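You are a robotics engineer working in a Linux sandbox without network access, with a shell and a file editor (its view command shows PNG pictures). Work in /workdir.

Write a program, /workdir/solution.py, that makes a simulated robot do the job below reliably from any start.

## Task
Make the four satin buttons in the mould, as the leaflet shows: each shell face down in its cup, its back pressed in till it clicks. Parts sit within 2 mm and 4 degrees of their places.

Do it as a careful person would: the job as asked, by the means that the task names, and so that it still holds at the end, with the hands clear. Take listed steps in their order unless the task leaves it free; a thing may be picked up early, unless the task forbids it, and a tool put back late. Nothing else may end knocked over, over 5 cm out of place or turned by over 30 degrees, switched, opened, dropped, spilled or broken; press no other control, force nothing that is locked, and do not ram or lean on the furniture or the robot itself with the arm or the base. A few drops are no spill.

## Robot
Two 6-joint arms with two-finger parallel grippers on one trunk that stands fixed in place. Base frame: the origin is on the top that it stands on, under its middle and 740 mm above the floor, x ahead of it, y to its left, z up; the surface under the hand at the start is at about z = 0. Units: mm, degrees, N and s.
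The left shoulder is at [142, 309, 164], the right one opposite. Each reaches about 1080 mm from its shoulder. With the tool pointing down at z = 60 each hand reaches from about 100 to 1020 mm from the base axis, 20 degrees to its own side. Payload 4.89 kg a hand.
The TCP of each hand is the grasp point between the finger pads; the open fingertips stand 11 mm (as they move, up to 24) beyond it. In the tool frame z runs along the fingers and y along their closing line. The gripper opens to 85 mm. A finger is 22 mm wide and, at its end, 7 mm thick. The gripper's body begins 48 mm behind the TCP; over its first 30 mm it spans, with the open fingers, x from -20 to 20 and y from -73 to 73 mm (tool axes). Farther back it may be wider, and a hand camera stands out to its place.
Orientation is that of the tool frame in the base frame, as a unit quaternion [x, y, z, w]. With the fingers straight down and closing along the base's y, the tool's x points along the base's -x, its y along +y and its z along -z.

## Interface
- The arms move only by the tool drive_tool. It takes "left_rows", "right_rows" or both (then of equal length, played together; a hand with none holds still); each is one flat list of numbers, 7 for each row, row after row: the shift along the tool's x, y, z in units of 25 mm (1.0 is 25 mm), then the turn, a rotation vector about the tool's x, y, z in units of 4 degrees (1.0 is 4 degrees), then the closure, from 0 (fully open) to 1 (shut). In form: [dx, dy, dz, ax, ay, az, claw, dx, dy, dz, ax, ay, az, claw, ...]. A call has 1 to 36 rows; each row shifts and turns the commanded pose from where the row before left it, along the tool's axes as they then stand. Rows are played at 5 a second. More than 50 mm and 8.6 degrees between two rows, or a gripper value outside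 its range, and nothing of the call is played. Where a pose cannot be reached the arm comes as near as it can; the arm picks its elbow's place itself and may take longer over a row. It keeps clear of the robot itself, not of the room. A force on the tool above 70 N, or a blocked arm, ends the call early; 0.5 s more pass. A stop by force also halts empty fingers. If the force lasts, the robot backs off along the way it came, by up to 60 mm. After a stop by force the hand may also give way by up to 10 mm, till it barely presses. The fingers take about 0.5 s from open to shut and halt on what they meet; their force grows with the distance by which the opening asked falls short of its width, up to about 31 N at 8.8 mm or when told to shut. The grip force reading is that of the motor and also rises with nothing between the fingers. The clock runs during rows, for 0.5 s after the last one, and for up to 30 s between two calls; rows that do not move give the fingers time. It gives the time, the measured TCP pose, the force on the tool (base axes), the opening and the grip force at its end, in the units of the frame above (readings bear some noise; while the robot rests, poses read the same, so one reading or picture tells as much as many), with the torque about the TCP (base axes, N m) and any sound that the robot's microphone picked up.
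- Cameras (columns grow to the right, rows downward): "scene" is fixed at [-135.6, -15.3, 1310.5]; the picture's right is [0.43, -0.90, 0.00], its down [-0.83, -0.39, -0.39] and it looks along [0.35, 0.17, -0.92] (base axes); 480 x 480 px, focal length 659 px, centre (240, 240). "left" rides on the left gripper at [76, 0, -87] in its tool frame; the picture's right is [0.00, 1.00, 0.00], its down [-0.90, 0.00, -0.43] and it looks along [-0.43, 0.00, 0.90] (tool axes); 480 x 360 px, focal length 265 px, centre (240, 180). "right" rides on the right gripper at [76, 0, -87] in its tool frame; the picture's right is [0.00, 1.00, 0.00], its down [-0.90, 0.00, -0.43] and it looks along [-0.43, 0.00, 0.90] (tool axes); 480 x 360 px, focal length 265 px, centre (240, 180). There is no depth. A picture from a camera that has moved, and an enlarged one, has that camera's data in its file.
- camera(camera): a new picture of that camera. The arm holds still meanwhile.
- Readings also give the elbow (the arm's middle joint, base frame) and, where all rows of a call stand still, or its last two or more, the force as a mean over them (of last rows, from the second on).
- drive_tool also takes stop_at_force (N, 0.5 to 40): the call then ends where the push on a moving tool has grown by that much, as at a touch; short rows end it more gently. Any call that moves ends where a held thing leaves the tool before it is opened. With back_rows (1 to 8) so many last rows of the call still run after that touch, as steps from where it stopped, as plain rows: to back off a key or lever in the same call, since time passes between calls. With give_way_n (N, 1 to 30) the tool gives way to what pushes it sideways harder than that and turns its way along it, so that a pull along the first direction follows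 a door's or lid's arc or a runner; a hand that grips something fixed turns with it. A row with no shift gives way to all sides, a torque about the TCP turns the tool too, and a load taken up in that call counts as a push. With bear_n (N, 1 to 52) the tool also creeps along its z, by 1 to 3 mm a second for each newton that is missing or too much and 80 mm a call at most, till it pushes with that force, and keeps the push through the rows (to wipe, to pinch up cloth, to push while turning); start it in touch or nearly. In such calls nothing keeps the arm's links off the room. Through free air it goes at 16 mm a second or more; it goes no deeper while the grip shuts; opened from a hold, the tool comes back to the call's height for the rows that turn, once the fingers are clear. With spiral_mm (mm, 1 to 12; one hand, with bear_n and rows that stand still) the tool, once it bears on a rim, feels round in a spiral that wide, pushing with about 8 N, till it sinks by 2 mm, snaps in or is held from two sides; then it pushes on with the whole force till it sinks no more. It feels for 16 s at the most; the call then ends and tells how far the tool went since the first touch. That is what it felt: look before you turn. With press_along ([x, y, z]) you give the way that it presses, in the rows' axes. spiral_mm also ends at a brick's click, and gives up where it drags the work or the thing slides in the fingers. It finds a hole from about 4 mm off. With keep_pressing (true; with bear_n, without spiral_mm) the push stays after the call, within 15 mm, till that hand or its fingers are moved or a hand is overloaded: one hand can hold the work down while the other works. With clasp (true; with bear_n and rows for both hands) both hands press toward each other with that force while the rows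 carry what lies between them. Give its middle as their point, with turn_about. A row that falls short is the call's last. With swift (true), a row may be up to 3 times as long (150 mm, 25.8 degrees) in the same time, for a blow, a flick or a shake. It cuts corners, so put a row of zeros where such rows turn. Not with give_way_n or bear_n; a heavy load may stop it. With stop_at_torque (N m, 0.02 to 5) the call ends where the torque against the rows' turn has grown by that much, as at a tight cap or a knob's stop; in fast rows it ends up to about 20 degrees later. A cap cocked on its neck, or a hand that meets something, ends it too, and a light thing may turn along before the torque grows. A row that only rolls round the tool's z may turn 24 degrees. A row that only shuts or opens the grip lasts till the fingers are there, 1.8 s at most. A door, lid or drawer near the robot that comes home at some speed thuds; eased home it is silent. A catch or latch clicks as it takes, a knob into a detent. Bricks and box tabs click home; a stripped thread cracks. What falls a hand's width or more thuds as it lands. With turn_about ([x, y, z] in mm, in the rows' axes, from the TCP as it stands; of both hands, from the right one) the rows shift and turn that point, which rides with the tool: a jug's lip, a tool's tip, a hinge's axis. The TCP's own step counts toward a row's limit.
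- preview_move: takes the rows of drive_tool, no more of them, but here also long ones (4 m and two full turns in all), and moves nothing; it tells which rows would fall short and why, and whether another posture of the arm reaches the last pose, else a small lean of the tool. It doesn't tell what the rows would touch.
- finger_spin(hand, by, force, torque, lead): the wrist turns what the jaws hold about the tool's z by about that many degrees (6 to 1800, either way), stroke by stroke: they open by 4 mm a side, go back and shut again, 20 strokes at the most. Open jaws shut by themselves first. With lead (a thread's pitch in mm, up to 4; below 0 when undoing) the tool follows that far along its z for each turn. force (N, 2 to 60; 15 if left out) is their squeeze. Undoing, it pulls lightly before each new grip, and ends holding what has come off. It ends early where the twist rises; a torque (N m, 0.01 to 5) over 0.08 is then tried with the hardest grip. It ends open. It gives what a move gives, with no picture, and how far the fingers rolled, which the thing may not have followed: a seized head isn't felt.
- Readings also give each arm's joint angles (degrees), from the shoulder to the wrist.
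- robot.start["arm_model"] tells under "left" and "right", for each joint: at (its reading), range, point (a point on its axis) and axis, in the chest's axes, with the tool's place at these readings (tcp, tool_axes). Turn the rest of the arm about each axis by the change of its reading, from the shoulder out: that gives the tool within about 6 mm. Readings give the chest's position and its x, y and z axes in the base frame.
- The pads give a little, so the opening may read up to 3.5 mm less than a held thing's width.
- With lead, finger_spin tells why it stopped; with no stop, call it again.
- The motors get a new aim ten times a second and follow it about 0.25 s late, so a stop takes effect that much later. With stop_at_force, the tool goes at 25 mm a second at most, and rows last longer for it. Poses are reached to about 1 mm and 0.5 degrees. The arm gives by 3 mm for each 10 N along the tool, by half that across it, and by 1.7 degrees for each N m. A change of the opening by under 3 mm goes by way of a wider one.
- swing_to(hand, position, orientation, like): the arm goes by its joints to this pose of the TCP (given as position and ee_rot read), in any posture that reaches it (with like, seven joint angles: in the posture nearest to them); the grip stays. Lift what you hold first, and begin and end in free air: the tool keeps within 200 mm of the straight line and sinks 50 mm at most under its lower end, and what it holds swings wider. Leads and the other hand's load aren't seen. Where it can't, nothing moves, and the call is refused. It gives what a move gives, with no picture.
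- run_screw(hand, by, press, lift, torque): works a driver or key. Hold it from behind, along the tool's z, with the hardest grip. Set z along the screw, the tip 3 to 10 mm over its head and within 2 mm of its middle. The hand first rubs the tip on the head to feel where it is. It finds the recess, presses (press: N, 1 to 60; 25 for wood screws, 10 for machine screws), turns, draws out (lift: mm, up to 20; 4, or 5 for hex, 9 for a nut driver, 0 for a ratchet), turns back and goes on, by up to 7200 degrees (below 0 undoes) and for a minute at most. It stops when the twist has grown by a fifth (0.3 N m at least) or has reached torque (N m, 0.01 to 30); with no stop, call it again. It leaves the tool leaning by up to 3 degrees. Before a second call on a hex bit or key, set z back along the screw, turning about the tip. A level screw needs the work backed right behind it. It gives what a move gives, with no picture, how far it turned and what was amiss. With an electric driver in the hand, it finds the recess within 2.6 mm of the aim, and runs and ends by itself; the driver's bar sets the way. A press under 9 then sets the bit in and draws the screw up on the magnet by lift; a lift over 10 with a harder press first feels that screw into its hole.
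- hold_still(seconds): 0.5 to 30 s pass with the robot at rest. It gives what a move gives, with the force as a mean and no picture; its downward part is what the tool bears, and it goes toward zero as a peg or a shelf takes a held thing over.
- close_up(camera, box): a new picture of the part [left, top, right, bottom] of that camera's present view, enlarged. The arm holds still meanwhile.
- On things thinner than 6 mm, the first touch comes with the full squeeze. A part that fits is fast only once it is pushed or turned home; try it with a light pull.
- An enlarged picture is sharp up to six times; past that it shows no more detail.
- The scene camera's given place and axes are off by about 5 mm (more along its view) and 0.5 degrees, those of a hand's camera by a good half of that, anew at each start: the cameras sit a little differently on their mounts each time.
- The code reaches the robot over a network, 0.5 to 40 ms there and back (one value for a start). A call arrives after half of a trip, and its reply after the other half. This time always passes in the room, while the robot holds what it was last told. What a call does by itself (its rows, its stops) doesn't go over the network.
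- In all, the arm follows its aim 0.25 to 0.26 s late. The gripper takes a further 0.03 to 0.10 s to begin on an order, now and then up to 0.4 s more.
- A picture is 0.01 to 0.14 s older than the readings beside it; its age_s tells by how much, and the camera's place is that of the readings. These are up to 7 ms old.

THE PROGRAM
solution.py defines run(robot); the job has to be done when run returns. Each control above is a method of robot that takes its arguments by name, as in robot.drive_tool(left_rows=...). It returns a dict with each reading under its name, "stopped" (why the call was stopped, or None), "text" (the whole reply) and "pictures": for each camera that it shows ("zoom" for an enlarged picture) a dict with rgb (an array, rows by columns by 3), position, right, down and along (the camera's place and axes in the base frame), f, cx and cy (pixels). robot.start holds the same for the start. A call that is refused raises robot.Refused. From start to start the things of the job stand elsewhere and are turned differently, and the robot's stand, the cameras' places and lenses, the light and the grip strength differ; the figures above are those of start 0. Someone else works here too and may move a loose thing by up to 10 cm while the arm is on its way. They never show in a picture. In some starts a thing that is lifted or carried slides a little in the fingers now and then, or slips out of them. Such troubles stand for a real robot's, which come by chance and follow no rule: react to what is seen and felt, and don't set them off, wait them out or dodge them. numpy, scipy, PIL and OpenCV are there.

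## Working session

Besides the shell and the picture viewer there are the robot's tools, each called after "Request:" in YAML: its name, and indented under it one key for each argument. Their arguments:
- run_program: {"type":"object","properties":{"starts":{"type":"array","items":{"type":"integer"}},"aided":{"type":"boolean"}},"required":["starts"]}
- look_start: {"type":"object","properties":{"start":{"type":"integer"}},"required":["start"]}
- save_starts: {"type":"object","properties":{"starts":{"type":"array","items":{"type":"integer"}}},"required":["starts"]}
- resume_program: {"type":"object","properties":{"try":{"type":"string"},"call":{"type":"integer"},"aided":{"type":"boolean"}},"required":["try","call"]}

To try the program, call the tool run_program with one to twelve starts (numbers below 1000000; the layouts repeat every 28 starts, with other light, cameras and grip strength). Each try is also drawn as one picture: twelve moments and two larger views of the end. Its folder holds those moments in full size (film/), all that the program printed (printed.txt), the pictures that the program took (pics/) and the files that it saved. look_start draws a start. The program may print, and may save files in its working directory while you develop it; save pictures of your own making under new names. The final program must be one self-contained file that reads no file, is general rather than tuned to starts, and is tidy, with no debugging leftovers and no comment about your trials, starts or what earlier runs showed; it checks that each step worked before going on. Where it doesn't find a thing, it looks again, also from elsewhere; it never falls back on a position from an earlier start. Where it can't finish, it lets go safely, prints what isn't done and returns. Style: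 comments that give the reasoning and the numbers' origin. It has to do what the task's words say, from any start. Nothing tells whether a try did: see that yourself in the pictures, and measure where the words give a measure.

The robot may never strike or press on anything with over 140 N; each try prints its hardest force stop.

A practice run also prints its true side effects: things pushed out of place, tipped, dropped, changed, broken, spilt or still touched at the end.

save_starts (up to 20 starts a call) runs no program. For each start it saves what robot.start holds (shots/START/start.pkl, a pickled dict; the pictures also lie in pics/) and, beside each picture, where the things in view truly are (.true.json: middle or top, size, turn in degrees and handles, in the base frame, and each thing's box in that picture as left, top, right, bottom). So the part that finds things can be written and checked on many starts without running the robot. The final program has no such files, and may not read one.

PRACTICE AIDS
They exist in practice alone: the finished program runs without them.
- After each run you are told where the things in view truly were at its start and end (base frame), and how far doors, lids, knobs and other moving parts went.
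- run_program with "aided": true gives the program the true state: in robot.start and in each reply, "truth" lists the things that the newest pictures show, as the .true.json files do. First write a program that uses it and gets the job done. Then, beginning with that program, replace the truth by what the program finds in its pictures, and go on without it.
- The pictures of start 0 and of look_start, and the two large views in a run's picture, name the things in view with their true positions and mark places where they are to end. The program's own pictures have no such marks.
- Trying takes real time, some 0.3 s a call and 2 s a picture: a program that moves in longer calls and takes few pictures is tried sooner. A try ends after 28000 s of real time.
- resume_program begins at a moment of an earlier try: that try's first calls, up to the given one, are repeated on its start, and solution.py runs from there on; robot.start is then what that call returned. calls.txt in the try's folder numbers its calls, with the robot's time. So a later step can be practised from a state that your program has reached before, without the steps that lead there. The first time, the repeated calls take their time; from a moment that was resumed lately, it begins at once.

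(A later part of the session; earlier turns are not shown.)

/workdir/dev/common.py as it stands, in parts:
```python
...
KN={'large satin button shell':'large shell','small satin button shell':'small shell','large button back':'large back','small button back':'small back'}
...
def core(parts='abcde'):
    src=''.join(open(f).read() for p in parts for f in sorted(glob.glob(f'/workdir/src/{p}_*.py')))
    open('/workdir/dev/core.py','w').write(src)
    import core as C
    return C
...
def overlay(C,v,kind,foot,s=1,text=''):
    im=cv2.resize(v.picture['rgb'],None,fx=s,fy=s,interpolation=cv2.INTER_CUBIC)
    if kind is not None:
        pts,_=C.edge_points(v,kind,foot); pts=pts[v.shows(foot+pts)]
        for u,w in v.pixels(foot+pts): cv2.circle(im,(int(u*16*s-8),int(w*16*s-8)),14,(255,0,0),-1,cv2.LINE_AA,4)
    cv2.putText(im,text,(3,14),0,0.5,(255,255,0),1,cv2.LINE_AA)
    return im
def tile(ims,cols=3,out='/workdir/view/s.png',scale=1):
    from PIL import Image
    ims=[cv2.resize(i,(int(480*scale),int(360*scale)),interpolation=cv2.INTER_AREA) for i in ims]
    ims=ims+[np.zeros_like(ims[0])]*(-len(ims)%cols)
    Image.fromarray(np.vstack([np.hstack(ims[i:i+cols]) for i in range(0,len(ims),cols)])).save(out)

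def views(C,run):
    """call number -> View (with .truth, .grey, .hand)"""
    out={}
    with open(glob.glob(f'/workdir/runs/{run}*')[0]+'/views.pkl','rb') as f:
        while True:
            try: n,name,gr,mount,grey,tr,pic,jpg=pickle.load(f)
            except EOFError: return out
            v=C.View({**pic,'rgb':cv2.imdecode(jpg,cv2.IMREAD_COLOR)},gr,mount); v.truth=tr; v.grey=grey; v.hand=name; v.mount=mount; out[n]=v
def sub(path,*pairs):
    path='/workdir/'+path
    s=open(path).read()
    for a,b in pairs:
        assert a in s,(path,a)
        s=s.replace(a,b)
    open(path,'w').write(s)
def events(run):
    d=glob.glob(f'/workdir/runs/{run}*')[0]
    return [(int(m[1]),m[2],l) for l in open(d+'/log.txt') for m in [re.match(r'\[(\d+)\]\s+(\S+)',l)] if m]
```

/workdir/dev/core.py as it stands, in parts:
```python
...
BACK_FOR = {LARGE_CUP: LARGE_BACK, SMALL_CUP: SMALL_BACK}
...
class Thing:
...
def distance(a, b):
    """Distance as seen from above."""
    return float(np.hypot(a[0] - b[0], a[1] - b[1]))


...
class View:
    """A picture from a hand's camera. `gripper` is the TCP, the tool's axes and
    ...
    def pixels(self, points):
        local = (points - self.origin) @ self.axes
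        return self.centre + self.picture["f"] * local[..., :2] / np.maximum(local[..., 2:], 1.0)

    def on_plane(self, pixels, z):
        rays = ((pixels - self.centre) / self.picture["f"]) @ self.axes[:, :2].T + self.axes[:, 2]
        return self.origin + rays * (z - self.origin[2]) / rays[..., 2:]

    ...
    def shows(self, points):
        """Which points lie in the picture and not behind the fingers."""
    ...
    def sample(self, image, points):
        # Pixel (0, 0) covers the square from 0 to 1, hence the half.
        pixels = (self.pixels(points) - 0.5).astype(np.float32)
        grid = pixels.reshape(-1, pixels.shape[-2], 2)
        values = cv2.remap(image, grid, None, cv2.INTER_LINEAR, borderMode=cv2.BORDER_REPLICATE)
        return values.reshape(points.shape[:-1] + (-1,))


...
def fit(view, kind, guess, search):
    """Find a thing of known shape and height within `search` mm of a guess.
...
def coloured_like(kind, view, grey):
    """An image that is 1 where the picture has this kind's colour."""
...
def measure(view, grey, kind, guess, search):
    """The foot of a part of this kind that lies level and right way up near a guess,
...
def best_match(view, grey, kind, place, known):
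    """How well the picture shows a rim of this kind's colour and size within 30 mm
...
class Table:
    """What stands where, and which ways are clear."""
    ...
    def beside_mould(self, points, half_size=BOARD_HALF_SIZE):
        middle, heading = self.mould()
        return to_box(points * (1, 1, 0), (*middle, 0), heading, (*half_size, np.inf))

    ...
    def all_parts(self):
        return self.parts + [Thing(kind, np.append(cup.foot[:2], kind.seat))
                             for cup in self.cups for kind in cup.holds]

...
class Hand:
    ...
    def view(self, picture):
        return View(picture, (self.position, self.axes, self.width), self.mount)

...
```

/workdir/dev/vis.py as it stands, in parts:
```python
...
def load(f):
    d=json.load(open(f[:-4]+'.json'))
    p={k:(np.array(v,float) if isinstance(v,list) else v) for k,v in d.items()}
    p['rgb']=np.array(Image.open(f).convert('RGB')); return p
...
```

```bash
cd /workdir; cat > dev/x1.py <<'E'
from common import *
C=core()
vs=views(C,'032_start84')
ks=sorted(vs)[:3]
ims=[vs[k].picture['rgb'] for k in ks]
vs=views(C,'032_start87')
ks=sorted(vs)[:3]
ims+=[vs[k].picture['rgb'] for k in ks]
tile(ims)
E
cd dev; python3 x1.py; ls ../runs/030* -d | head -3; ls ../runs/032_start84
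```

```text
../runs/030_start87
../runs/030_start88
../runs/030_start89
calls.txt
film
film.png
log.txt
moves.txt
pics
printed.txt
solution.py
views.pkl
```

View /workdir/view/s.png

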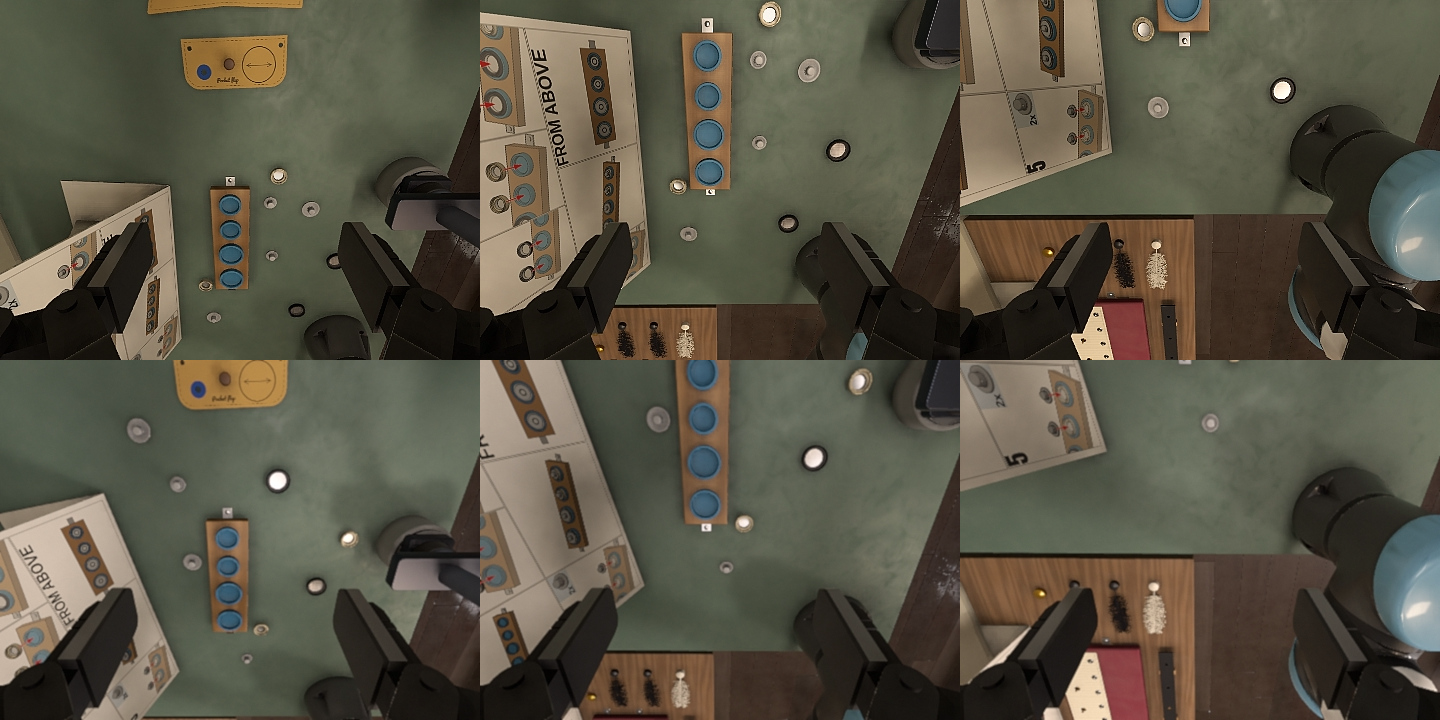

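```bash
cd /workdir; grep -h "matches" runs/03[12]*/log.txt | wc -l; grep -h -E "matches|DROP|retrieve|settle|TROUBLE" runs/032_start84/log.txt | cut -c1-220 | head -50; grep -h calibrated runs/032_start84/log.txt; python3 - <<'E'
import sys; sys.path.insert(0,'/workdir/dev')
from common import *
C=core()
vs=views(C,'032_start84')
k=sorted(vs)[20]
print(vs[k].truth)
E
```

```text
87
[59] DROP large shell over [([1.0, 1.0, 25.0], 5)]
[60] TROUBLE drop [311.3 210.  106.7 107.5] 34.5 [('large shell', [311.0, 211.0, 25.0], 5)]
[100] matches large shell [(0.79, [311.0, 211.0])]
[103] settle large shell [312. 211.  26.] [('large shell', [311.0, 211.0, 25.0], 5)]
[150] DROP large shell path [([-133.0, 19.0, 6.0], 0)]
[151] TROUBLE drop [309.4 145.1 106.6  91.6] 34.1 [('large shell', [310.0, 210.0, 24.0], 0)]
[219] DROP small shell path [([3.0, -4.0, 26.0], 16)]
[220] TROUBLE drop [310.9  86.9 107.9  91.5] 25.4 [('large shell', [310.0, 146.0, 24.0], 0), ('large shell', [310.0, 210.0, 24.0], 0), ('small shell', [313.0, 84.0, 26.0], 16)]
[259] matches small shell [(0.71, [313.0, 84.0])]
[262] settle small shell [313.  84.  26.] [('small shell', [313.0, 84.0, 26.0], 16)]
[306] DROP small shell path [([3.0, 3.0, 25.0], 12)]
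[307] TROUBLE drop [307.7  32.5 109.5  30.6] 25.3 [('large shell', [310.0, 146.0, 24.0], 0), ('large shell', [310.0, 210.0, 24.0], 0), ('small shell', [310.0, 88.0, 24.0], 0), ('small shell', [313.0, 37.0, 25.0], 12)]
[359] matches small shell [(0.66, [313.0, 37.0]), (0.0, [376.0, 616.0]), (0.0, [425.0, -371.0]), (0.11, [301.0, 22.0]), (0.0, [315.0, 256.0]), (0.0, [98.0, 518.0]), (0.8, [313.0, 37.0])]
[362] settle small shell [313.  37.  26.] [('small shell', [313.0, 37.0, 25.0], 12)]
[406] DROP large back path [([1.0, -0.0, 33.0], 0)]
[407] TROUBLE drop [309.4 210.4 109.6  91.6] 0.1 [('large shell', [310.0, 146.0, 24.0], 0), ('large shell', [310.0, 210.0, 24.0], 0), ('small shell', [310.0, 88.0, 24.0], 0), ('small shell', [310.0, 34.0, 24.0], 0), ('la
[449] matches large back [(0.92, [310.0, 210.0])]
[452] settle large back [310.1 210.3  26. ] [('large shell', [310.0, 210.0, 24.0], 0), ('largen back', [311.0, 210.0, 33.0], 0)]
[495] DROP large back path [([23.0, 82.0, 30.0], 33)]
[496] TROUBLE drop [309.8 145.1 123.2  89.5] 0.0 [('large shell', [310.0, 146.0, 24.0], 0), ('small shell', [310.0, 88.0, 24.0], 0), ('small shell', [310.0, 34.0, 24.0], 0), ('largen back', [310.0, 210.0, 32.0], 0), ('la
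[544] matches large back [(0.36, [311.0, 140.0]), (0.0, [374.0, 616.0]), (0.0, [425.0, -371.0]), (0.11, [315.0, -20.0]), (0.37, [329.0, 233.0]), (0.63, [331.0, 226.0]), (0.0, [98.0, 516.0]), (0.0, [166.0, 550.0])]
[550] retrieve large back [330. 225.  26.] [('largen back', [333.0, 228.0, 30.0], 33)]
[641] DROP small back over [([-1.0, 0.0, 33.0], 0)]
[642] TROUBLE drop [312.2  87.5 120.9  87.5] 0.0 [('large shell', [310.0, 146.0, 24.0], 0), ('small shell', [310.0, 88.0, 24.0], 0), ('small shell', [310.0, 34.0, 24.0], 0), ('largen back', [307.0, 207.0, 34.0], 11), ('l
[684] TROUBLE a small back did not go into its place [309.1  88.2  68.    1.9] 11.2 [('large shell', [310.0, 146.0, 24.0], 0), ('large shell', [306.0, 206.0, 26.0], 11), ('small shell', [310.0, 88.0, 24.0], 0), ('small s
[751] TROUBLE a small back did not go into its place [310.4  88.   68.1  -3.8] 12.1 [('large shell', [310.0, 146.0, 24.0], 0), ('large shell', [306.0, 206.0, 26.0], 11), ('small shell', [310.0, 88.0, 23.0], 0), ('small s
[816] TROUBLE a small back did not go into its place [310.6  87.5  68.1  -4. ] 12.0 [('large shell', [310.0, 146.0, 24.0], 0), ('large shell', [306.0, 206.0, 26.0], 11), ('small shell', [310.0, 88.0, 23.0], 0), ('small s
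[878] matches small back [(0.77, [310.0, 89.0])]
[881] settle small back [310.   88.8  26. ] [('small shell', [310.0, 88.0, 24.0], 0), ('smalln back', [310.0, 88.0, 32.0], 0)]
[917] DROP small back path [([0.0, 0.0, 33.0], 0)]
[918] TROUBLE drop [311.1  34.1 119.7  87.1] 0.0 [('large shell', [310.0, 146.0, 24.0], 0), ('large shell', [306.0, 206.0, 26.0], 11), ('small shell', [310.0, 88.0, 24.0], 0), ('small shell', [310.0, 34.0, 24.0], 0), ('l
[960] TROUBLE a small back is no longer where it was [377.4 611.9  75.1 -97.2] 26.2 []
[1007] matches small back [(0.49, [312.0, 32.0]), (0.0, [425.0, -371.0]), (0.46, [375.0, 617.0]), (0.32, [311.0, 253.0]), (0.39, [308.0, -4.0]), (0.01, [42.0, -6.0]), (0.0, [84.0, 364.0]), (0.0, [-55.0, 91.0])]
[1010] settle small back [310.5  34.5  26. ] [('small shell', [310.0, 34.0, 24.0], 0), ('smalln back', [310.0, 34.0, 33.0], 0)]
[1030] TROUBLE a button does not show in its place [312.9 163.9 108.7 -87.9] 17.5 [('large shell', [310.0, 146.0, 24.0], 0), ('large shell', [306.0, 206.0, 26.0], 11), ('small shell', [310.0, 88.0, 24.0], 0), ('small she
[1038] TROUBLE a button does not show in its place [312.3 166.2 110.7 -87.6] 17.5 [('large shell', [310.0, 146.0, 24.0], 0), ('large shell', [306.0, 206.0, 26.0], 11), ('small shell', [310.0, 88.0, 24.0], 0), ('small she
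[1046] TROUBLE a button does not show in its place [311.5 167.1 109.2 -87.9] 17.5 [('large shell', [310.0, 146.0, 24.0], 0), ('large shell', [306.0, 206.0, 26.0], 11), ('small shell', [310.0, 88.0, 24.0], 0), ('small she
[1054] TROUBLE a button does not show in its place [310.2 166.8 110.2 -87.7] 17.5 [('large shell', [310.0, 146.0, 24.0], 0), ('large shell', [306.0, 206.0, 26.0], 11), ('small shell', [310.0, 88.0, 24.0], 0), ('small she
[1062] TROUBLE a button does not show in its place [314.  165.7 112.1 -88.1] 17.5 [('large shell', [310.0, 146.0, 24.0], 0), ('large shell', [306.0, 206.0, 26.0], 11), ('small shell', [310.0, 88.0, 24.0], 0), ('small she
[1070] TROUBLE a button does not show in its place [312.7 164.1 110.1 -87.6] 17.5 [('large shell', [310.0, 146.0, 24.0], 0), ('large shell', [306.0, 206.0, 26.0], 11), ('small shell', [310.0, 88.0, 24.0], 0), ('small she
[25] calibrated 16 0.05 [-2.8300e+00 -3.1550e+01 -1.0868e+02 -4.0000e-02  1.3000e-01  8.0000e-02] [[310.1, 210.3], [310.0, 146.1], [310.0, 87.8], [310.0, 33.6]]
[956] calibrated 16 0.1 [-2.3400e+00 -3.0810e+01 -1.0955e+02 -1.7000e-01 -1.5000e-01 -8.0000e-02] [[310.4, 210.3], [310.1, 146.1], [309.8, 87.9], [309.5, 33.5]]
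[{'name': 'large satin button shell', 'centre': [95.0, 177.0, 6.0], 'size': [38.0, 38.0, 11.0], 'yaw': -109.0, 'tilt': 0, 'foot_top_z': [0.0, 11.0]}, {'name': 'large satin button shell', 'centre': [163.0, 323.0, 6.0], 'size': [38.0, 38.0, 11.0], 'yaw': 40.0, 'tilt': 0, 'foot_top_z': [0.0, 11.0]}, {'name': 'small satin button shell', 'centre': [225.0, -16.0, 6.0], 'size': [29.0, 29.0, 11.0], 'yaw': -20.0, 'tilt': 0, 'foot_top_z': [0.0, 11.0]}, {'name': 'small satin button shell', 'centre': [366.0, 242.0, 6.0], 'size': [29.0, 29.0, 11.0], 'yaw': -96.0, 'tilt': 0, 'foot_top_z': [0.0, 11.0]}, {'name': 'large button back', 'centre': [161.0, 54.0, 7.0], 'size': [33.0, 33.0, 14.0], 'yaw': -24.0, 'tilt': 0, 'foot_top_z': [0.0, 14.0]}, {'name': 'large button back', 'centre': [354.0, 349.0, 7.0], 'size': [33.0, 33.0, 14.0], 'yaw': -138.0, 'tilt': 0, 'foot_top_z': [0.0, 14.0]}, {'name': 'small button back', 'centre': [228.0, 164.0, 7.0], 'size': [24.0, 24.0, 14.0], 'yaw': -77.0, 'tilt': 0, 'foot_top_z': [0.0, 14.0]}, {'name': 'small button back', 'centre': [237.0, 39.0, 7.0], 'size': [24.0, 24.0, 14.0], 'yaw': -41.0, 'tilt': 0, 'foot_top_z': [0.0, 14.0]}, {'name': 'leaflet', 'centre': [522.0, 208.0, 133.0], 'size': [420.0, 193.0, 265.0], 'yaw': -93.0, 'tilt': 0, 'foot_top_z': [0.0, 265.0]}, {'name': 'white ostrich plume', 'centre': [378.0, 672.0, 6.0], 'size': [30.0, 134.0, 12.0], 'yaw': 177.0, 'tilt': 0, 'foot_top_z': [0.0, 12.0]}]
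```

```bash
cd /workdir; cat > dev/x2.py <<'E'
from common import *
import pickle
C=core()
KIND={k.name:k for k in C.SHELLS+C.BACKS}
data=[]
for d in sorted(glob.glob('/workdir/runs/03[12]*')):
    run=os.path.basename(d)
    if not os.path.exists(d+'/views.pkl'): continue
    vs=views(C,run); ev=events(run); cups=None
    for i,(n,e,l) in enumerate(ev):
        if e=='calibrated': cups=np.array(eval(l[l.index('[['):]))
        if e!='matches': continue
        kind=' '.join(l.split()[2:4]); ms=eval(l[l.index('[(',5):]) if '[(' in l else []
        zs=[k for k in sorted(vs) if k<=n and vs[k].picture['f']>300 and abs(vs[k].gripper[0][2]-110)<6][-len(ms):] if ms else []
        for k in zs:
            v=vs[k]; tcp,ax,_=v.gripper
            place=tcp[:2]-45*(-ax[:2,0])
            data.append(dict(run=run,n=k,ev=n,kind=kind,place=place,cups=cups,pic=v.picture,gripper=v.gripper,mount=v.mount,grey=v.grey,truth=v.truth))
print(len(data))
pickle.dump(data,open('/workdir/dev/strays.pkl','wb'))
E
cd dev; python3 x2.py
cat > x3.py <<'E'
from common import *
import pickle
C=core()
KIND={k.name:k for k in C.SHELLS+C.BACKS}
data=pickle.load(open('/workdir/dev/strays.pkl','rb'))
def setup(d):
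    v=C.View(d['pic'],d['gripper'],d['mount']); kind=KIND[d['kind']]
    T=C.Table({}); T.cups=[C.Thing(k,np.append(c,16.)) for k,c in zip((C.LARGE_CUP,C.LARGE_CUP,C.SMALL_CUP,C.SMALL_CUP),d['cups'])]
    strays=[]; 
    for t in d['truth'] or []:
        if t['name'] not in KN: continue
        k=KIND[KN[t['name']]]; c=np.array(t['centre']); foot=np.append(c[:2],c[2]-(5.5 if k in C.SHELLS else 7))
        cup=min(T.cups,key=lambda u:C.distance(u.foot,c)); incup=C.distance(cup.foot,c)<2 and abs(foot[2]-k.seat)<0.8 and t['tilt']<3
        if incup: cup.holds.append(k)
        elif foot[2]<1.5 and t['tilt']<3: T.parts.append(C.Thing(k,foot*(1,1,0)))
        elif k is not kind and C.distance(cup.foot,c)<7: cup.holds.append(k)
        elif k is kind: strays.append(t)
    return v,kind,T,strays
if __name__=='__main__':
    ims=[]
    for d in data:
        v,kind,T,st=setup(d)
        if T.beside_mould(np.append(d['place'],0))>60: continue
        st=[t for t in st if C.distance(t['centre'],d['place'])<30]
        if st and st[0]['tilt']>20:
            ims.append(overlay(C,v,None,None,1,f"{d['run'][1:]} {d['n']} {kind.name} {st[0]['tilt']} z{st[0]['centre'][2]}"))
    print(len(ims)); tile(ims[::max(1,len(ims)//20)][:20],5,scale=0.66)
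E
python3 x3.py
```

```text
Traceback (most recent call last):
  File "/workdir/dev/x2.py", line 13, in <module>
    kind=' '.join(l.split()[2:4]); ms=eval(l[l.index('[(',5):]) if '[(' in l else []
                                      ~~~~^^^^^^^^^^^^^^^^^^^^^
  File "<string>", line 1, in <module>
NameError: name 'array' is not defined. Did you forget to import 'array'?
Traceback (most recent call last):
  File "/workdir/dev/x3.py", line 5, in <module>
    data=pickle.load(open('/workdir/dev/strays.pkl','rb'))
                     ~~~~^^^^^^^^^^^^^^^^^^^^^^^^^^^^^^^^
FileNotFoundError: [Errno 2] No such file or directory: '/workdir/dev/strays.pkl'
```

View /workdir/view/s.png

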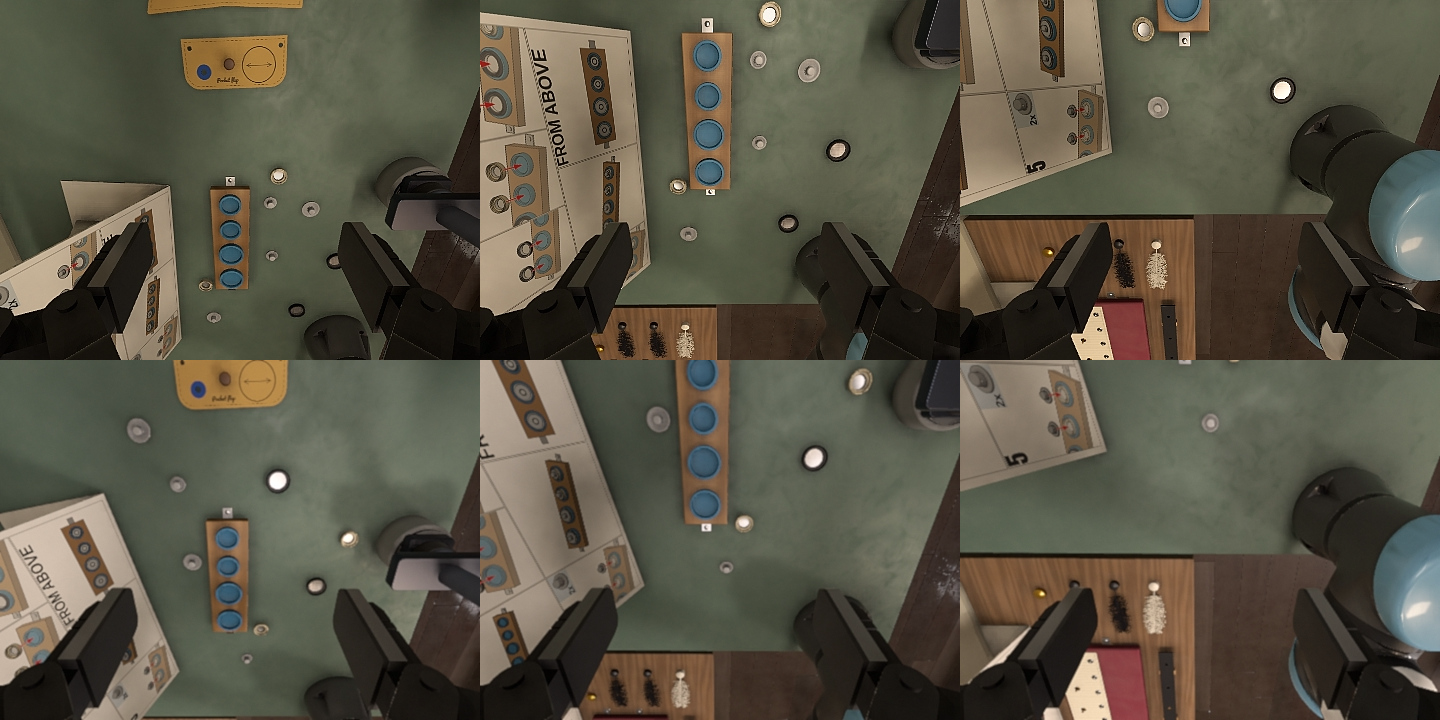

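```bash
cd /workdir/dev; sed -i 's/^C=core()/C=core(); array=np.array/' x2.py; python3 x2.py && python3 x3.py
```

```text
387Traceback (most recent call last):
  File "/workdir/dev/x3.py", line 22, in <module>
    v,kind,T,st=setup(d)
                ~~~~~^^^
  File "/workdir/dev/x3.py", line 7, in setup
    v=C.View(d['pic'],d['gripper'],d['mount']); kind=KIND[d['kind']]
                                                     ~~~~^^^^^^^^^^^
KeyError: '[(0.05, array([329.,'
```

View /workdir/view/s.png

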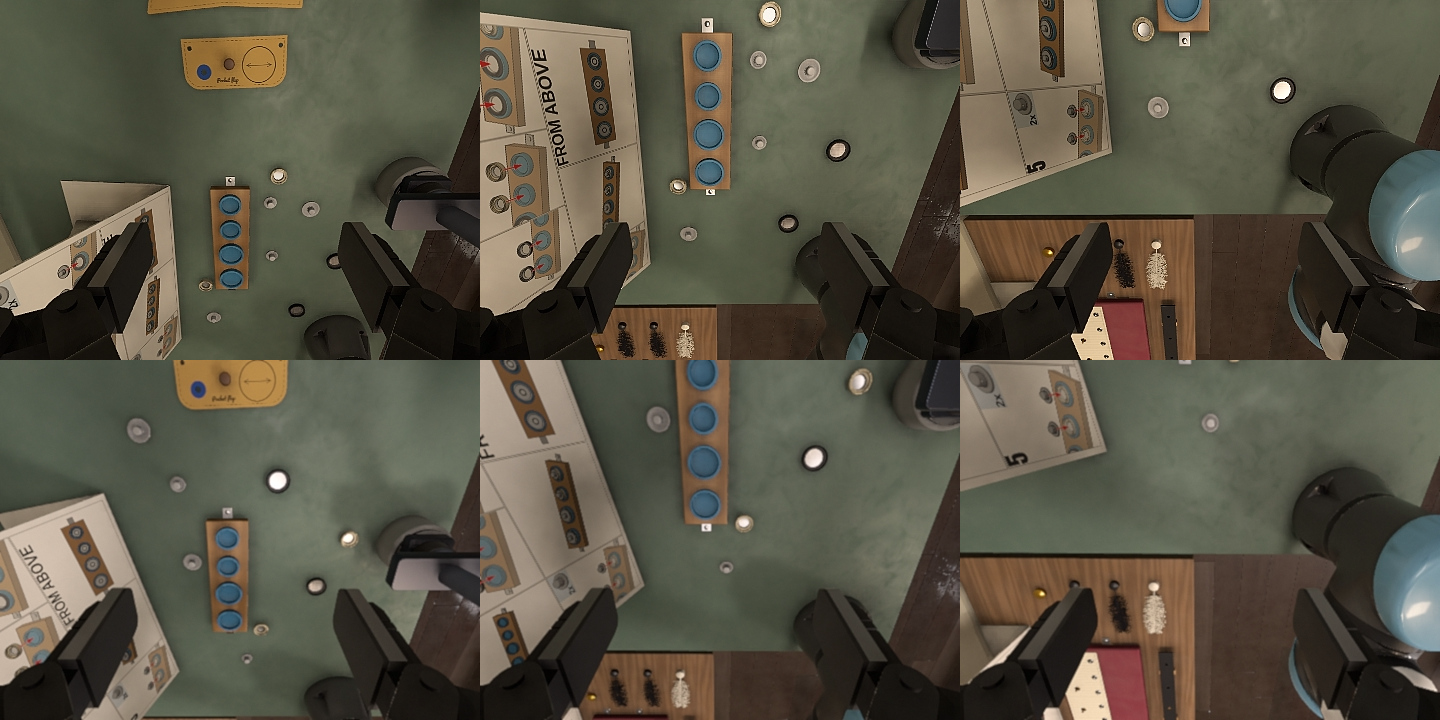

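```bash
cd /workdir/dev; python3 - <<'E'
from common import *
sub('dev/x2.py',("        if e!='matches': continue","        if e=='DROP': last=' '.join(l.split()[2:4])\n        if e!='matches': continue"),
("kind=' '.join(l.split()[2:4]); ms","kind=' '.join(l.split()[2:4]); kind=kind if kind in KIND else last; ms"))
E
python3 x2.py && python3 x3.py
```

```text
387
33
```

View /workdir/view/s.png

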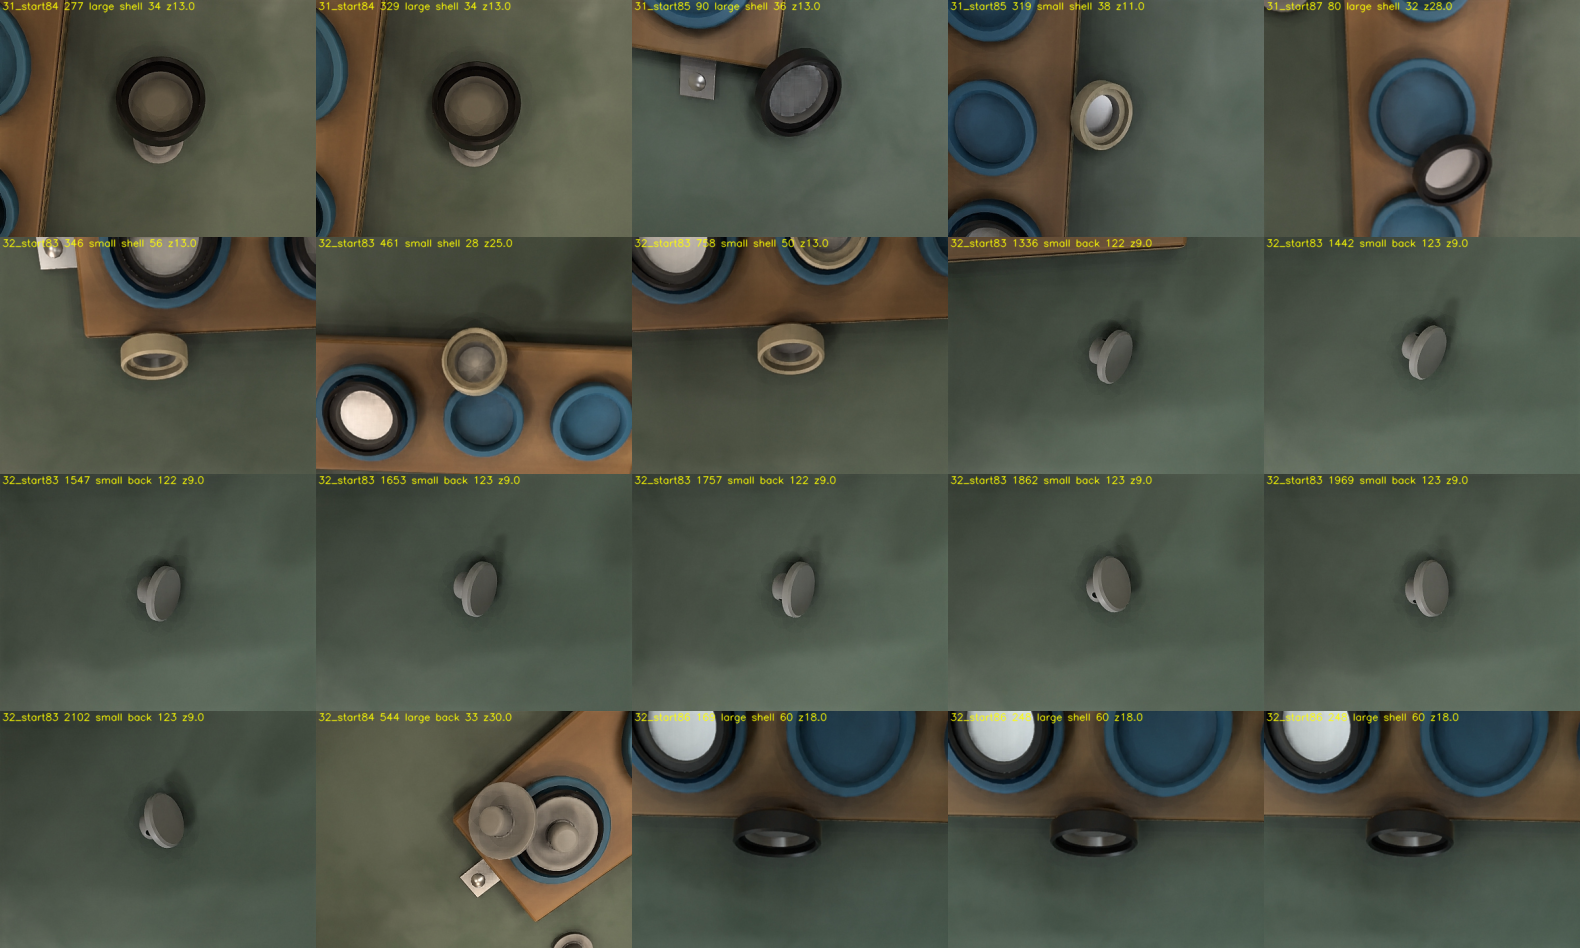

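```bash
cd /workdir/dev; cat > x4.py <<'E'
from x3 import *
from scipy import ndimage
def filled(view,grey,kind,place,T):
    steps=np.arange(-55.0,56.0)
    points=place+np.stack(np.meshgrid(steps,steps,[0.0]),-1)[:,:,0]
    img=C.coloured_like(kind,view,grey)
    if kind in C.SHELLS: img=np.maximum(img,C.coloured_like(C.LARGE_BACK,view,grey))
    waiting=[c for c in T.cups if len(c.holds)==1 and C.BACK_FOR[c.kind] is kind]
    valid=view.shows(points)
    for part in T.all_parts():
        middle=view.on_plane(view.pixels(part.foot+part.kind.top*C.UP),points[0,0,2])
        r=part.kind.radius+1
        if any(C.distance(part.foot,c.foot)<1 for c in waiting): r=part.kind.radius-4.7
        valid&=np.linalg.norm(points-middle,axis=-1)>r
    flat=view.on_plane(view.pixels(points),2.0)
    valid&=~((T.beside_mould(flat,C.TABS_HALF_SIZE)<2)&(T.beside_mould(view.on_plane(view.pixels(points),16.0))>0))
    col=view.sample(img,points)[...,0]*valid
    spread=np.hypot(*np.mgrid[-25:26,-25:26])-kind.radius
    disc,around=spread<-1,np.abs(spread-4)<2
    f=lambda im,k: cv2.filter2D(im.astype(np.float32),-1,(k/k.sum()).astype(np.float32))
    score=f(col,disc)/np.maximum(f(valid,disc),FLOOR)-f(col,around)
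    score=ndimage.gaussian_filter(score,1.5)
    score[np.linalg.norm(points-place,axis=-1)>30]=0
    top=score>=score.max()-0.05
    return float(score.max()),points[top].mean(axis=0)
FLOOR=float(sys.argv[1]) if len(sys.argv)>1 else 0.5
rows=[]
for d in data:
    v,kind,T,st=setup(d)
    place=np.append(d['place'],0)
    if T.beside_mould(place)>100: continue
    place[2]=26 if T.beside_mould(place)<0 else 10
    # a part that sits well in a waiting cup is the stray itself
    seated=[c for c in T.cups if kind in c.holds and C.distance(c.foot,place)<30]
    waiting=[c for c in T.cups if len(c.holds)==1 and C.BACK_FOR[c.kind] is kind]
    known=[p for p in T.all_parts() if p.kind in C.BACKS or all(C.distance(p.foot,c.foot)>1 for c in waiting)]
    a=C.best_match(v,d['grey'],kind,place,known); b=filled(v,d['grey'],kind,place,T)
    near=[t for t in st if C.distance(t['centre'],place)<28]; far=[t for t in st if C.distance(t['centre'],place)<55]
    if near: t=near[0]; rows.append((1,d['run'],d['n'],kind.name,t['tilt'],t['centre'][2],round(a[0],2),round(C.distance(a[1],t['centre']),1),round(b[0],2),round(C.distance(b[1],t['centre']),1)))
    elif not far: rows.append((0,d['run'],d['n'],kind.name,0,0,round(a[0],2),0,round(b[0],2),0))
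for r in sorted([r for r in rows if r[0]],key=lambda r:r[8])[:70]: print(r[1:])
print('neg',len([r for r in rows if not r[0]]))
for r in sorted([r for r in rows if not r[0]],key=lambda r:-r[8])[:14]: print(r[1:])
print()
for r in sorted([r for r in rows if not r[0]],key=lambda r:-r[6])[:8]: print(r[1:])
E
python3 x4.py 0.5
```

```text
('031_start85', 548, 'large back', 0, 33.0, 0.91, 0.2, 0.27, 0.2)
('031_start85', 612, 'large back', 0, 33.0, 0.91, 0.9, 0.27, 3.4)
('032_start84', 449, 'large back', 0, 33.0, 0.92, 0.8, 0.28, 0.7)
('032_start84', 449, 'large back', 0, 33.0, 0.92, 0.8, 0.28, 0.7)
('032_start91', 863, 'large back', 0, 33.0, 0.91, 0.4, 0.28, 4.5)
('032_start91', 863, 'large back', 0, 33.0, 0.91, 0.4, 0.28, 4.5)
('032_start91', 866, 'large back', 0, 33.0, 0.91, 0.1, 0.28, 3.0)
('032_start84', 452, 'large back', 0, 33.0, 0.92, 0.6, 0.29, 0.7)
('032_start87', 926, 'small back', 0, 33.0, 0.71, 0.6, 0.34, 5.3)
('032_start88', 741, 'large back', 0, 33.0, 0.92, 0.5, 0.35, 4.4)
('031_start85', 861, 'small back', 0, 33.0, 0.84, 0.2, 0.38, 2.4)
('032_start87', 841, 'small back', 0, 33.0, 0.77, 0.8, 0.38, 3.9)
('031_start85', 707, 'small back', 0, 33.0, 0.87, 0.1, 0.39, 1.9)
('032_start88', 971, 'small back', 0, 33.0, 0.72, 0.5, 0.39, 2.4)
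('032_start84', 989, 'small back', 0, 33.0, 0.49, 2.9, 0.4, 3.9)
('032_start91', 1009, 'large back', 58, 17.0, 0.42, 7.3, 0.57, 3.5)
('032_start91', 1009, 'large back', 58, 17.0, 0.42, 7.3, 0.57, 3.5)
('032_start91', 1167, 'large back', 58, 17.0, 0.42, 2.6, 0.57, 3.8)
('032_start91', 661, 'small shell', 15, 31.0, 0.57, 0.7, 0.58, 1.0)
('032_start91', 938, 'large back', 58, 17.0, 0.43, 2.3, 0.58, 3.8)
('032_start91', 938, 'large back', 58, 17.0, 0.43, 2.3, 0.58, 3.8)
('032_start91', 1095, 'large back', 58, 17.0, 0.43, 7.6, 0.58, 3.7)
('032_start91', 1095, 'large back', 58, 17.0, 0.43, 7.6, 0.58, 3.7)
('032_start86', 169, 'large shell', 60, 18.0, 0.38, 5.0, 0.59, 1.8)
('032_start86', 451, 'large shell', 60, 18.0, 0.38, 5.0, 0.59, 1.6)
('032_start86', 248, 'large shell', 60, 18.0, 0.39, 7.9, 0.6, 2.1)
('032_start86', 248, 'large shell', 60, 18.0, 0.39, 7.9, 0.6, 2.1)
('032_start86', 331, 'large shell', 60, 18.0, 0.39, 7.8, 0.6, 1.8)
('032_start86', 331, 'large shell', 60, 18.0, 0.39, 7.8, 0.6, 1.8)
('032_start84', 347, 'small shell', 12, 25.0, 0.66, 0.7, 0.61, 0.0)
('032_start86', 384, 'large shell', 60, 18.0, 0.4, 8.1, 0.61, 1.9)
('032_start86', 384, 'large shell', 60, 18.0, 0.4, 8.1, 0.61, 1.9)
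('032_start83', 346, 'small shell', 56, 13.0, 0.56, 2.3, 0.65, 0.6)
('032_start83', 758, 'small shell', 50, 13.0, 0.64, 1.6, 0.68, 0.8)
('032_start83', 1653, 'small back', 123, 9.0, 0.52, 3.7, 0.68, 1.9)
('032_start83', 1442, 'small back', 123, 9.0, 0.56, 2.4, 0.72, 1.3)
('032_start83', 592, 'small shell', 4, 24.0, 0.72, 0.4, 0.73, 0.3)
('032_start83', 1336, 'small back', 122, 9.0, 0.57, 1.4, 0.73, 1.6)
('032_start83', 1547, 'small back', 122, 9.0, 0.59, 1.4, 0.74, 1.4)
('032_start83', 1757, 'small back', 122, 9.0, 0.59, 2.5, 0.74, 2.1)
('032_start84', 259, 'small shell', 16, 26.0, 0.71, 0.5, 0.76, 0.5)
('032_start84', 259, 'small shell', 16, 26.0, 0.71, 0.5, 0.76, 0.5)
('032_start87', 424, 'small shell', 10, 25.0, 0.76, 0.8, 0.76, 0.2)
('032_start83', 673, 'small shell', 0, 22.0, 0.68, 2.2, 0.77, 2.5)
('032_start87', 279, 'small shell', 18, 22.0, 0.71, 2.9, 0.78, 2.5)
('032_start88', 621, 'small shell', 4, 24.0, 0.76, 1.2, 0.78, 0.8)
('031_start85', 319, 'small shell', 38, 11.0, 0.77, 0.9, 0.79, 0.5)
('032_start88', 108, 'large shell', 55, 17.0, 0.55, 3.0, 0.79, 2.5)
('032_start83', 1862, 'small back', 123, 9.0, 0.68, 2.3, 0.8, 2.5)
('032_start83', 1969, 'small back', 123, 9.0, 0.67, 2.1, 0.8, 2.3)
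('032_start84', 262, 'small shell', 16, 26.0, 0.77, 0.2, 0.8, 0.1)
('032_start83', 2102, 'small back', 123, 9.0, 0.7, 2.0, 0.81, 2.4)
('032_start87', 683, 'large back', 3, 37.0, 0.82, 2.1, 0.81, 1.8)
('031_start85', 770, 'small back', 0, 36.0, 0.53, 0.7, 0.82, 2.3)
('032_start83', 884, 'small shell', 6, 24.0, 0.78, 0.8, 0.82, 0.5)
('031_start87', 267, 'small shell', 17, 26.0, 0.83, 0.4, 0.85, 0.5)
('032_start84', 359, 'small shell', 12, 25.0, 0.79, 0.0, 0.86, 0.2)
('032_start91', 573, 'small shell', 6, 24.0, 0.8, 0.8, 0.87, 0.2)
('031_start87', 390, 'small shell', 19, 8.0, 0.79, 2.2, 0.88, 2.0)
('032_start84', 100, 'large shell', 5, 25.0, 0.79, 1.0, 0.88, 0.3)
('031_start83', 144, 'large shell', 4, 25.0, 0.8, 0.7, 0.89, 0.4)
('031_start84', 277, 'large shell', 34, 13.0, 0.66, 0.2, 0.89, 0.4)
('031_start85', 90, 'large shell', 36, 13.0, 0.74, 0.3, 0.89, 0.9)
('031_start88', 78, 'large shell', 3, 24.0, 0.83, 0.4, 0.89, 0.2)
('032_start83', 682, 'small shell', 0, 22.0, 0.83, 0.6, 0.89, 0.4)
('032_start91', 570, 'small shell', 6, 24.0, 0.82, 0.6, 0.89, 0.1)
('032_start91', 667, 'small shell', 15, 31.0, 0.72, 1.2, 0.89, 1.2)
('031_start84', 79, 'large shell', 5, 25.0, 0.84, 0.1, 0.9, 0.5)
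('031_start87', 209, 'large shell', 7, 25.0, 0.83, 1.1, 0.9, 0.8)
('032_start83', 679, 'small shell', 0, 22.0, 0.82, 1.1, 0.9, 0.6)
neg 182
('032_start83', 1333, 'small back', 0, 0, 0.33, 0, 0.18, 0)
('032_start83', 1650, 'small back', 0, 0, 0.32, 0, 0.17, 0)
('032_start83', 1859, 'small back', 0, 0, 0.33, 0, 0.17, 0)
('032_start83', 1966, 'small back', 0, 0, 0.33, 0, 0.17, 0)
('032_start86', 337, 'large shell', 0, 0, 0.22, 0, 0.17, 0)
('032_start86', 337, 'large shell', 0, 0, 0.22, 0, 0.17, 0)
('032_start83', 1439, 'small back', 0, 0, 0.33, 0, 0.16, 0)
('032_start83', 2099, 'small back', 0, 0, 0.32, 0, 0.16, 0)
('032_start86', 175, 'large shell', 0, 0, 0.22, 0, 0.16, 0)
('032_start86', 175, 'large shell', 0, 0, 0.22, 0, 0.16, 0)
('032_start86', 254, 'large shell', 0, 0, 0.23, 0, 0.16, 0)
('032_start86', 254, 'large shell', 0, 0, 0.23, 0, 0.16, 0)
('032_start86', 387, 'large shell', 0, 0, 0.21, 0, 0.16, 0)
('032_start86', 387, 'large shell', 0, 0, 0.21, 0, 0.16, 0)

('031_start87', 630, 'large back', 0, 0, 0.42, 0, 0.03, 0)
('031_start87', 505, 'large back', 0, 0, 0.41, 0, 0.06, 0)
('031_start87', 544, 'large back', 0, 0, 0.41, 0, 0.04, 0)
('031_start87', 547, 'large back', 0, 0, 0.41, 0, 0.04, 0)
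('031_start87', 588, 'large back', 0, 0, 0.41, 0, 0.03, 0)
('031_start87', 668, 'large back', 0, 0, 0.41, 0, 0.06, 0)
('031_start87', 671, 'large back', 0, 0, 0.41, 0, 0.03, 0)
('032_start83', 1342, 'small back', 0, 0, 0.41, 0, 0.08, 0)
```

```bash
cd /workdir/dev; cat > x5.py <<'E'
from x3 import *
for d in data:
    v,kind,T,st=setup(d)
    if kind not in C.BACKS: continue
    for c in T.cups:
        if C.BACK_FOR[c.kind] is kind and C.distance(c.foot,d['place'])<12 and c.holds:
            seat=np.append(c.foot[:2],kind.seat)
            f=C.measure(v,d['grey'],kind,seat,4.0); _,share=C.fit(v,kind,seat,4.0)
            near=[(t['centre'],t['tilt']) for t in d['truth'] if KN.get(t['name'])==kind.name and C.distance(t['centre'],seat)<25]
            print(d['run'],d['n'],kind.name,near,f is not None and (f-seat)[:2].round(1),round(share,2))
E
python3 x5.py | sort -u | awk '{print}' | cut -c1-120
```

```text
031_start85 548 large back [([311.0, 210.0, 33.0], 0)] [ 0.5 -0.1] 0.99
031_start85 551 large back [] False 0.49
031_start85 609 large back [([310.0, 210.0, 32.0], 0)] [-0.   0.2] 1.0
031_start85 612 large back [([310.0, 146.0, 33.0], 0)] [-0.4 -0. ] 1.0
031_start85 707 small back [([310.0, 88.0, 33.0], 0)] [0.1 0.4] 0.96
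031_start85 710 small back [] False 0.44
031_start85 767 small back [([310.0, 88.0, 32.0], 0)] [-0.3  0.6] 0.96
031_start85 770 small back [([312.0, 24.0, 36.0], 0)] False 0.36
031_start85 858 small back [([310.0, 88.0, 32.0], 0)] [-0.1  0.5] 0.92
031_start85 861 small back [([310.0, 34.0, 33.0], 0)] [-0.7 -0. ] 0.9
031_start87 502 large back [] False 0.42
031_start87 505 large back [] False 0.36
031_start87 544 large back [] False 0.5
031_start87 547 large back [] False 0.39
031_start87 585 large back [] False 0.36
031_start87 588 large back [] False 0.36
031_start87 627 large back [] False 0.32
031_start87 630 large back [] False 0.35
031_start87 668 large back [] False 0.5
031_start87 671 large back [] False 0.46
032_start83 1214 small back [([310.0, 38.0, 32.0], 0)] [0.1 0.9] 0.97
032_start83 1333 small back [] False 0.35
032_start83 1439 small back [] False 0.38
032_start83 1544 small back [] False 0.44
032_start83 1650 small back [] False 0.33
032_start83 1754 small back [] False 0.31
032_start83 1859 small back [] False 0.44
032_start83 1966 small back [] False 0.39
032_start83 2099 small back [] False 0.36
032_start84 449 large back [([311.0, 210.0, 33.0], 0)] [ 0.5 -0.3] 1.0
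032_start84 452 large back [([311.0, 210.0, 33.0], 0)] [ 0.5 -0.4] 1.0
032_start84 532 large back [] False 0.39
032_start84 878 small back [([310.0, 88.0, 32.0], 0)] [0.6 0.8] 1.0
032_start84 881 small back [([310.0, 88.0, 32.0], 0)] [0.6 0.6] 1.0
032_start84 989 small back [([310.0, 34.0, 33.0], 0)] [0.4 0.2] 0.94
032_start87 517 large back [] False 0.39
032_start87 520 large back [] False 0.31
032_start87 841 small back [([310.0, 39.0, 33.0], 0)] [-0.3  0.9] 0.94
032_start87 926 small back [([310.0, -16.0, 33.0], 0)] [-0.3  0.4] 0.88
032_start88 741 large back [([311.0, 160.0, 33.0], 0)] [ 1.4 -0.5] 1.0
032_start88 971 small back [([310.0, -16.0, 33.0], 0)] [-0.1  0.8] 0.99
032_start91 1083 large back [] False 0.42
032_start91 1155 large back [] False 0.46
032_start91 863 large back [([310.0, 211.0, 33.0], 0)] [0.4 0.5] 1.0
032_start91 866 large back [([310.0, 211.0, 33.0], 0)] [0.6 0.5] 1.0
032_start91 926 large back [] False 0.47
032_start91 997 large back [] False 0.43
```

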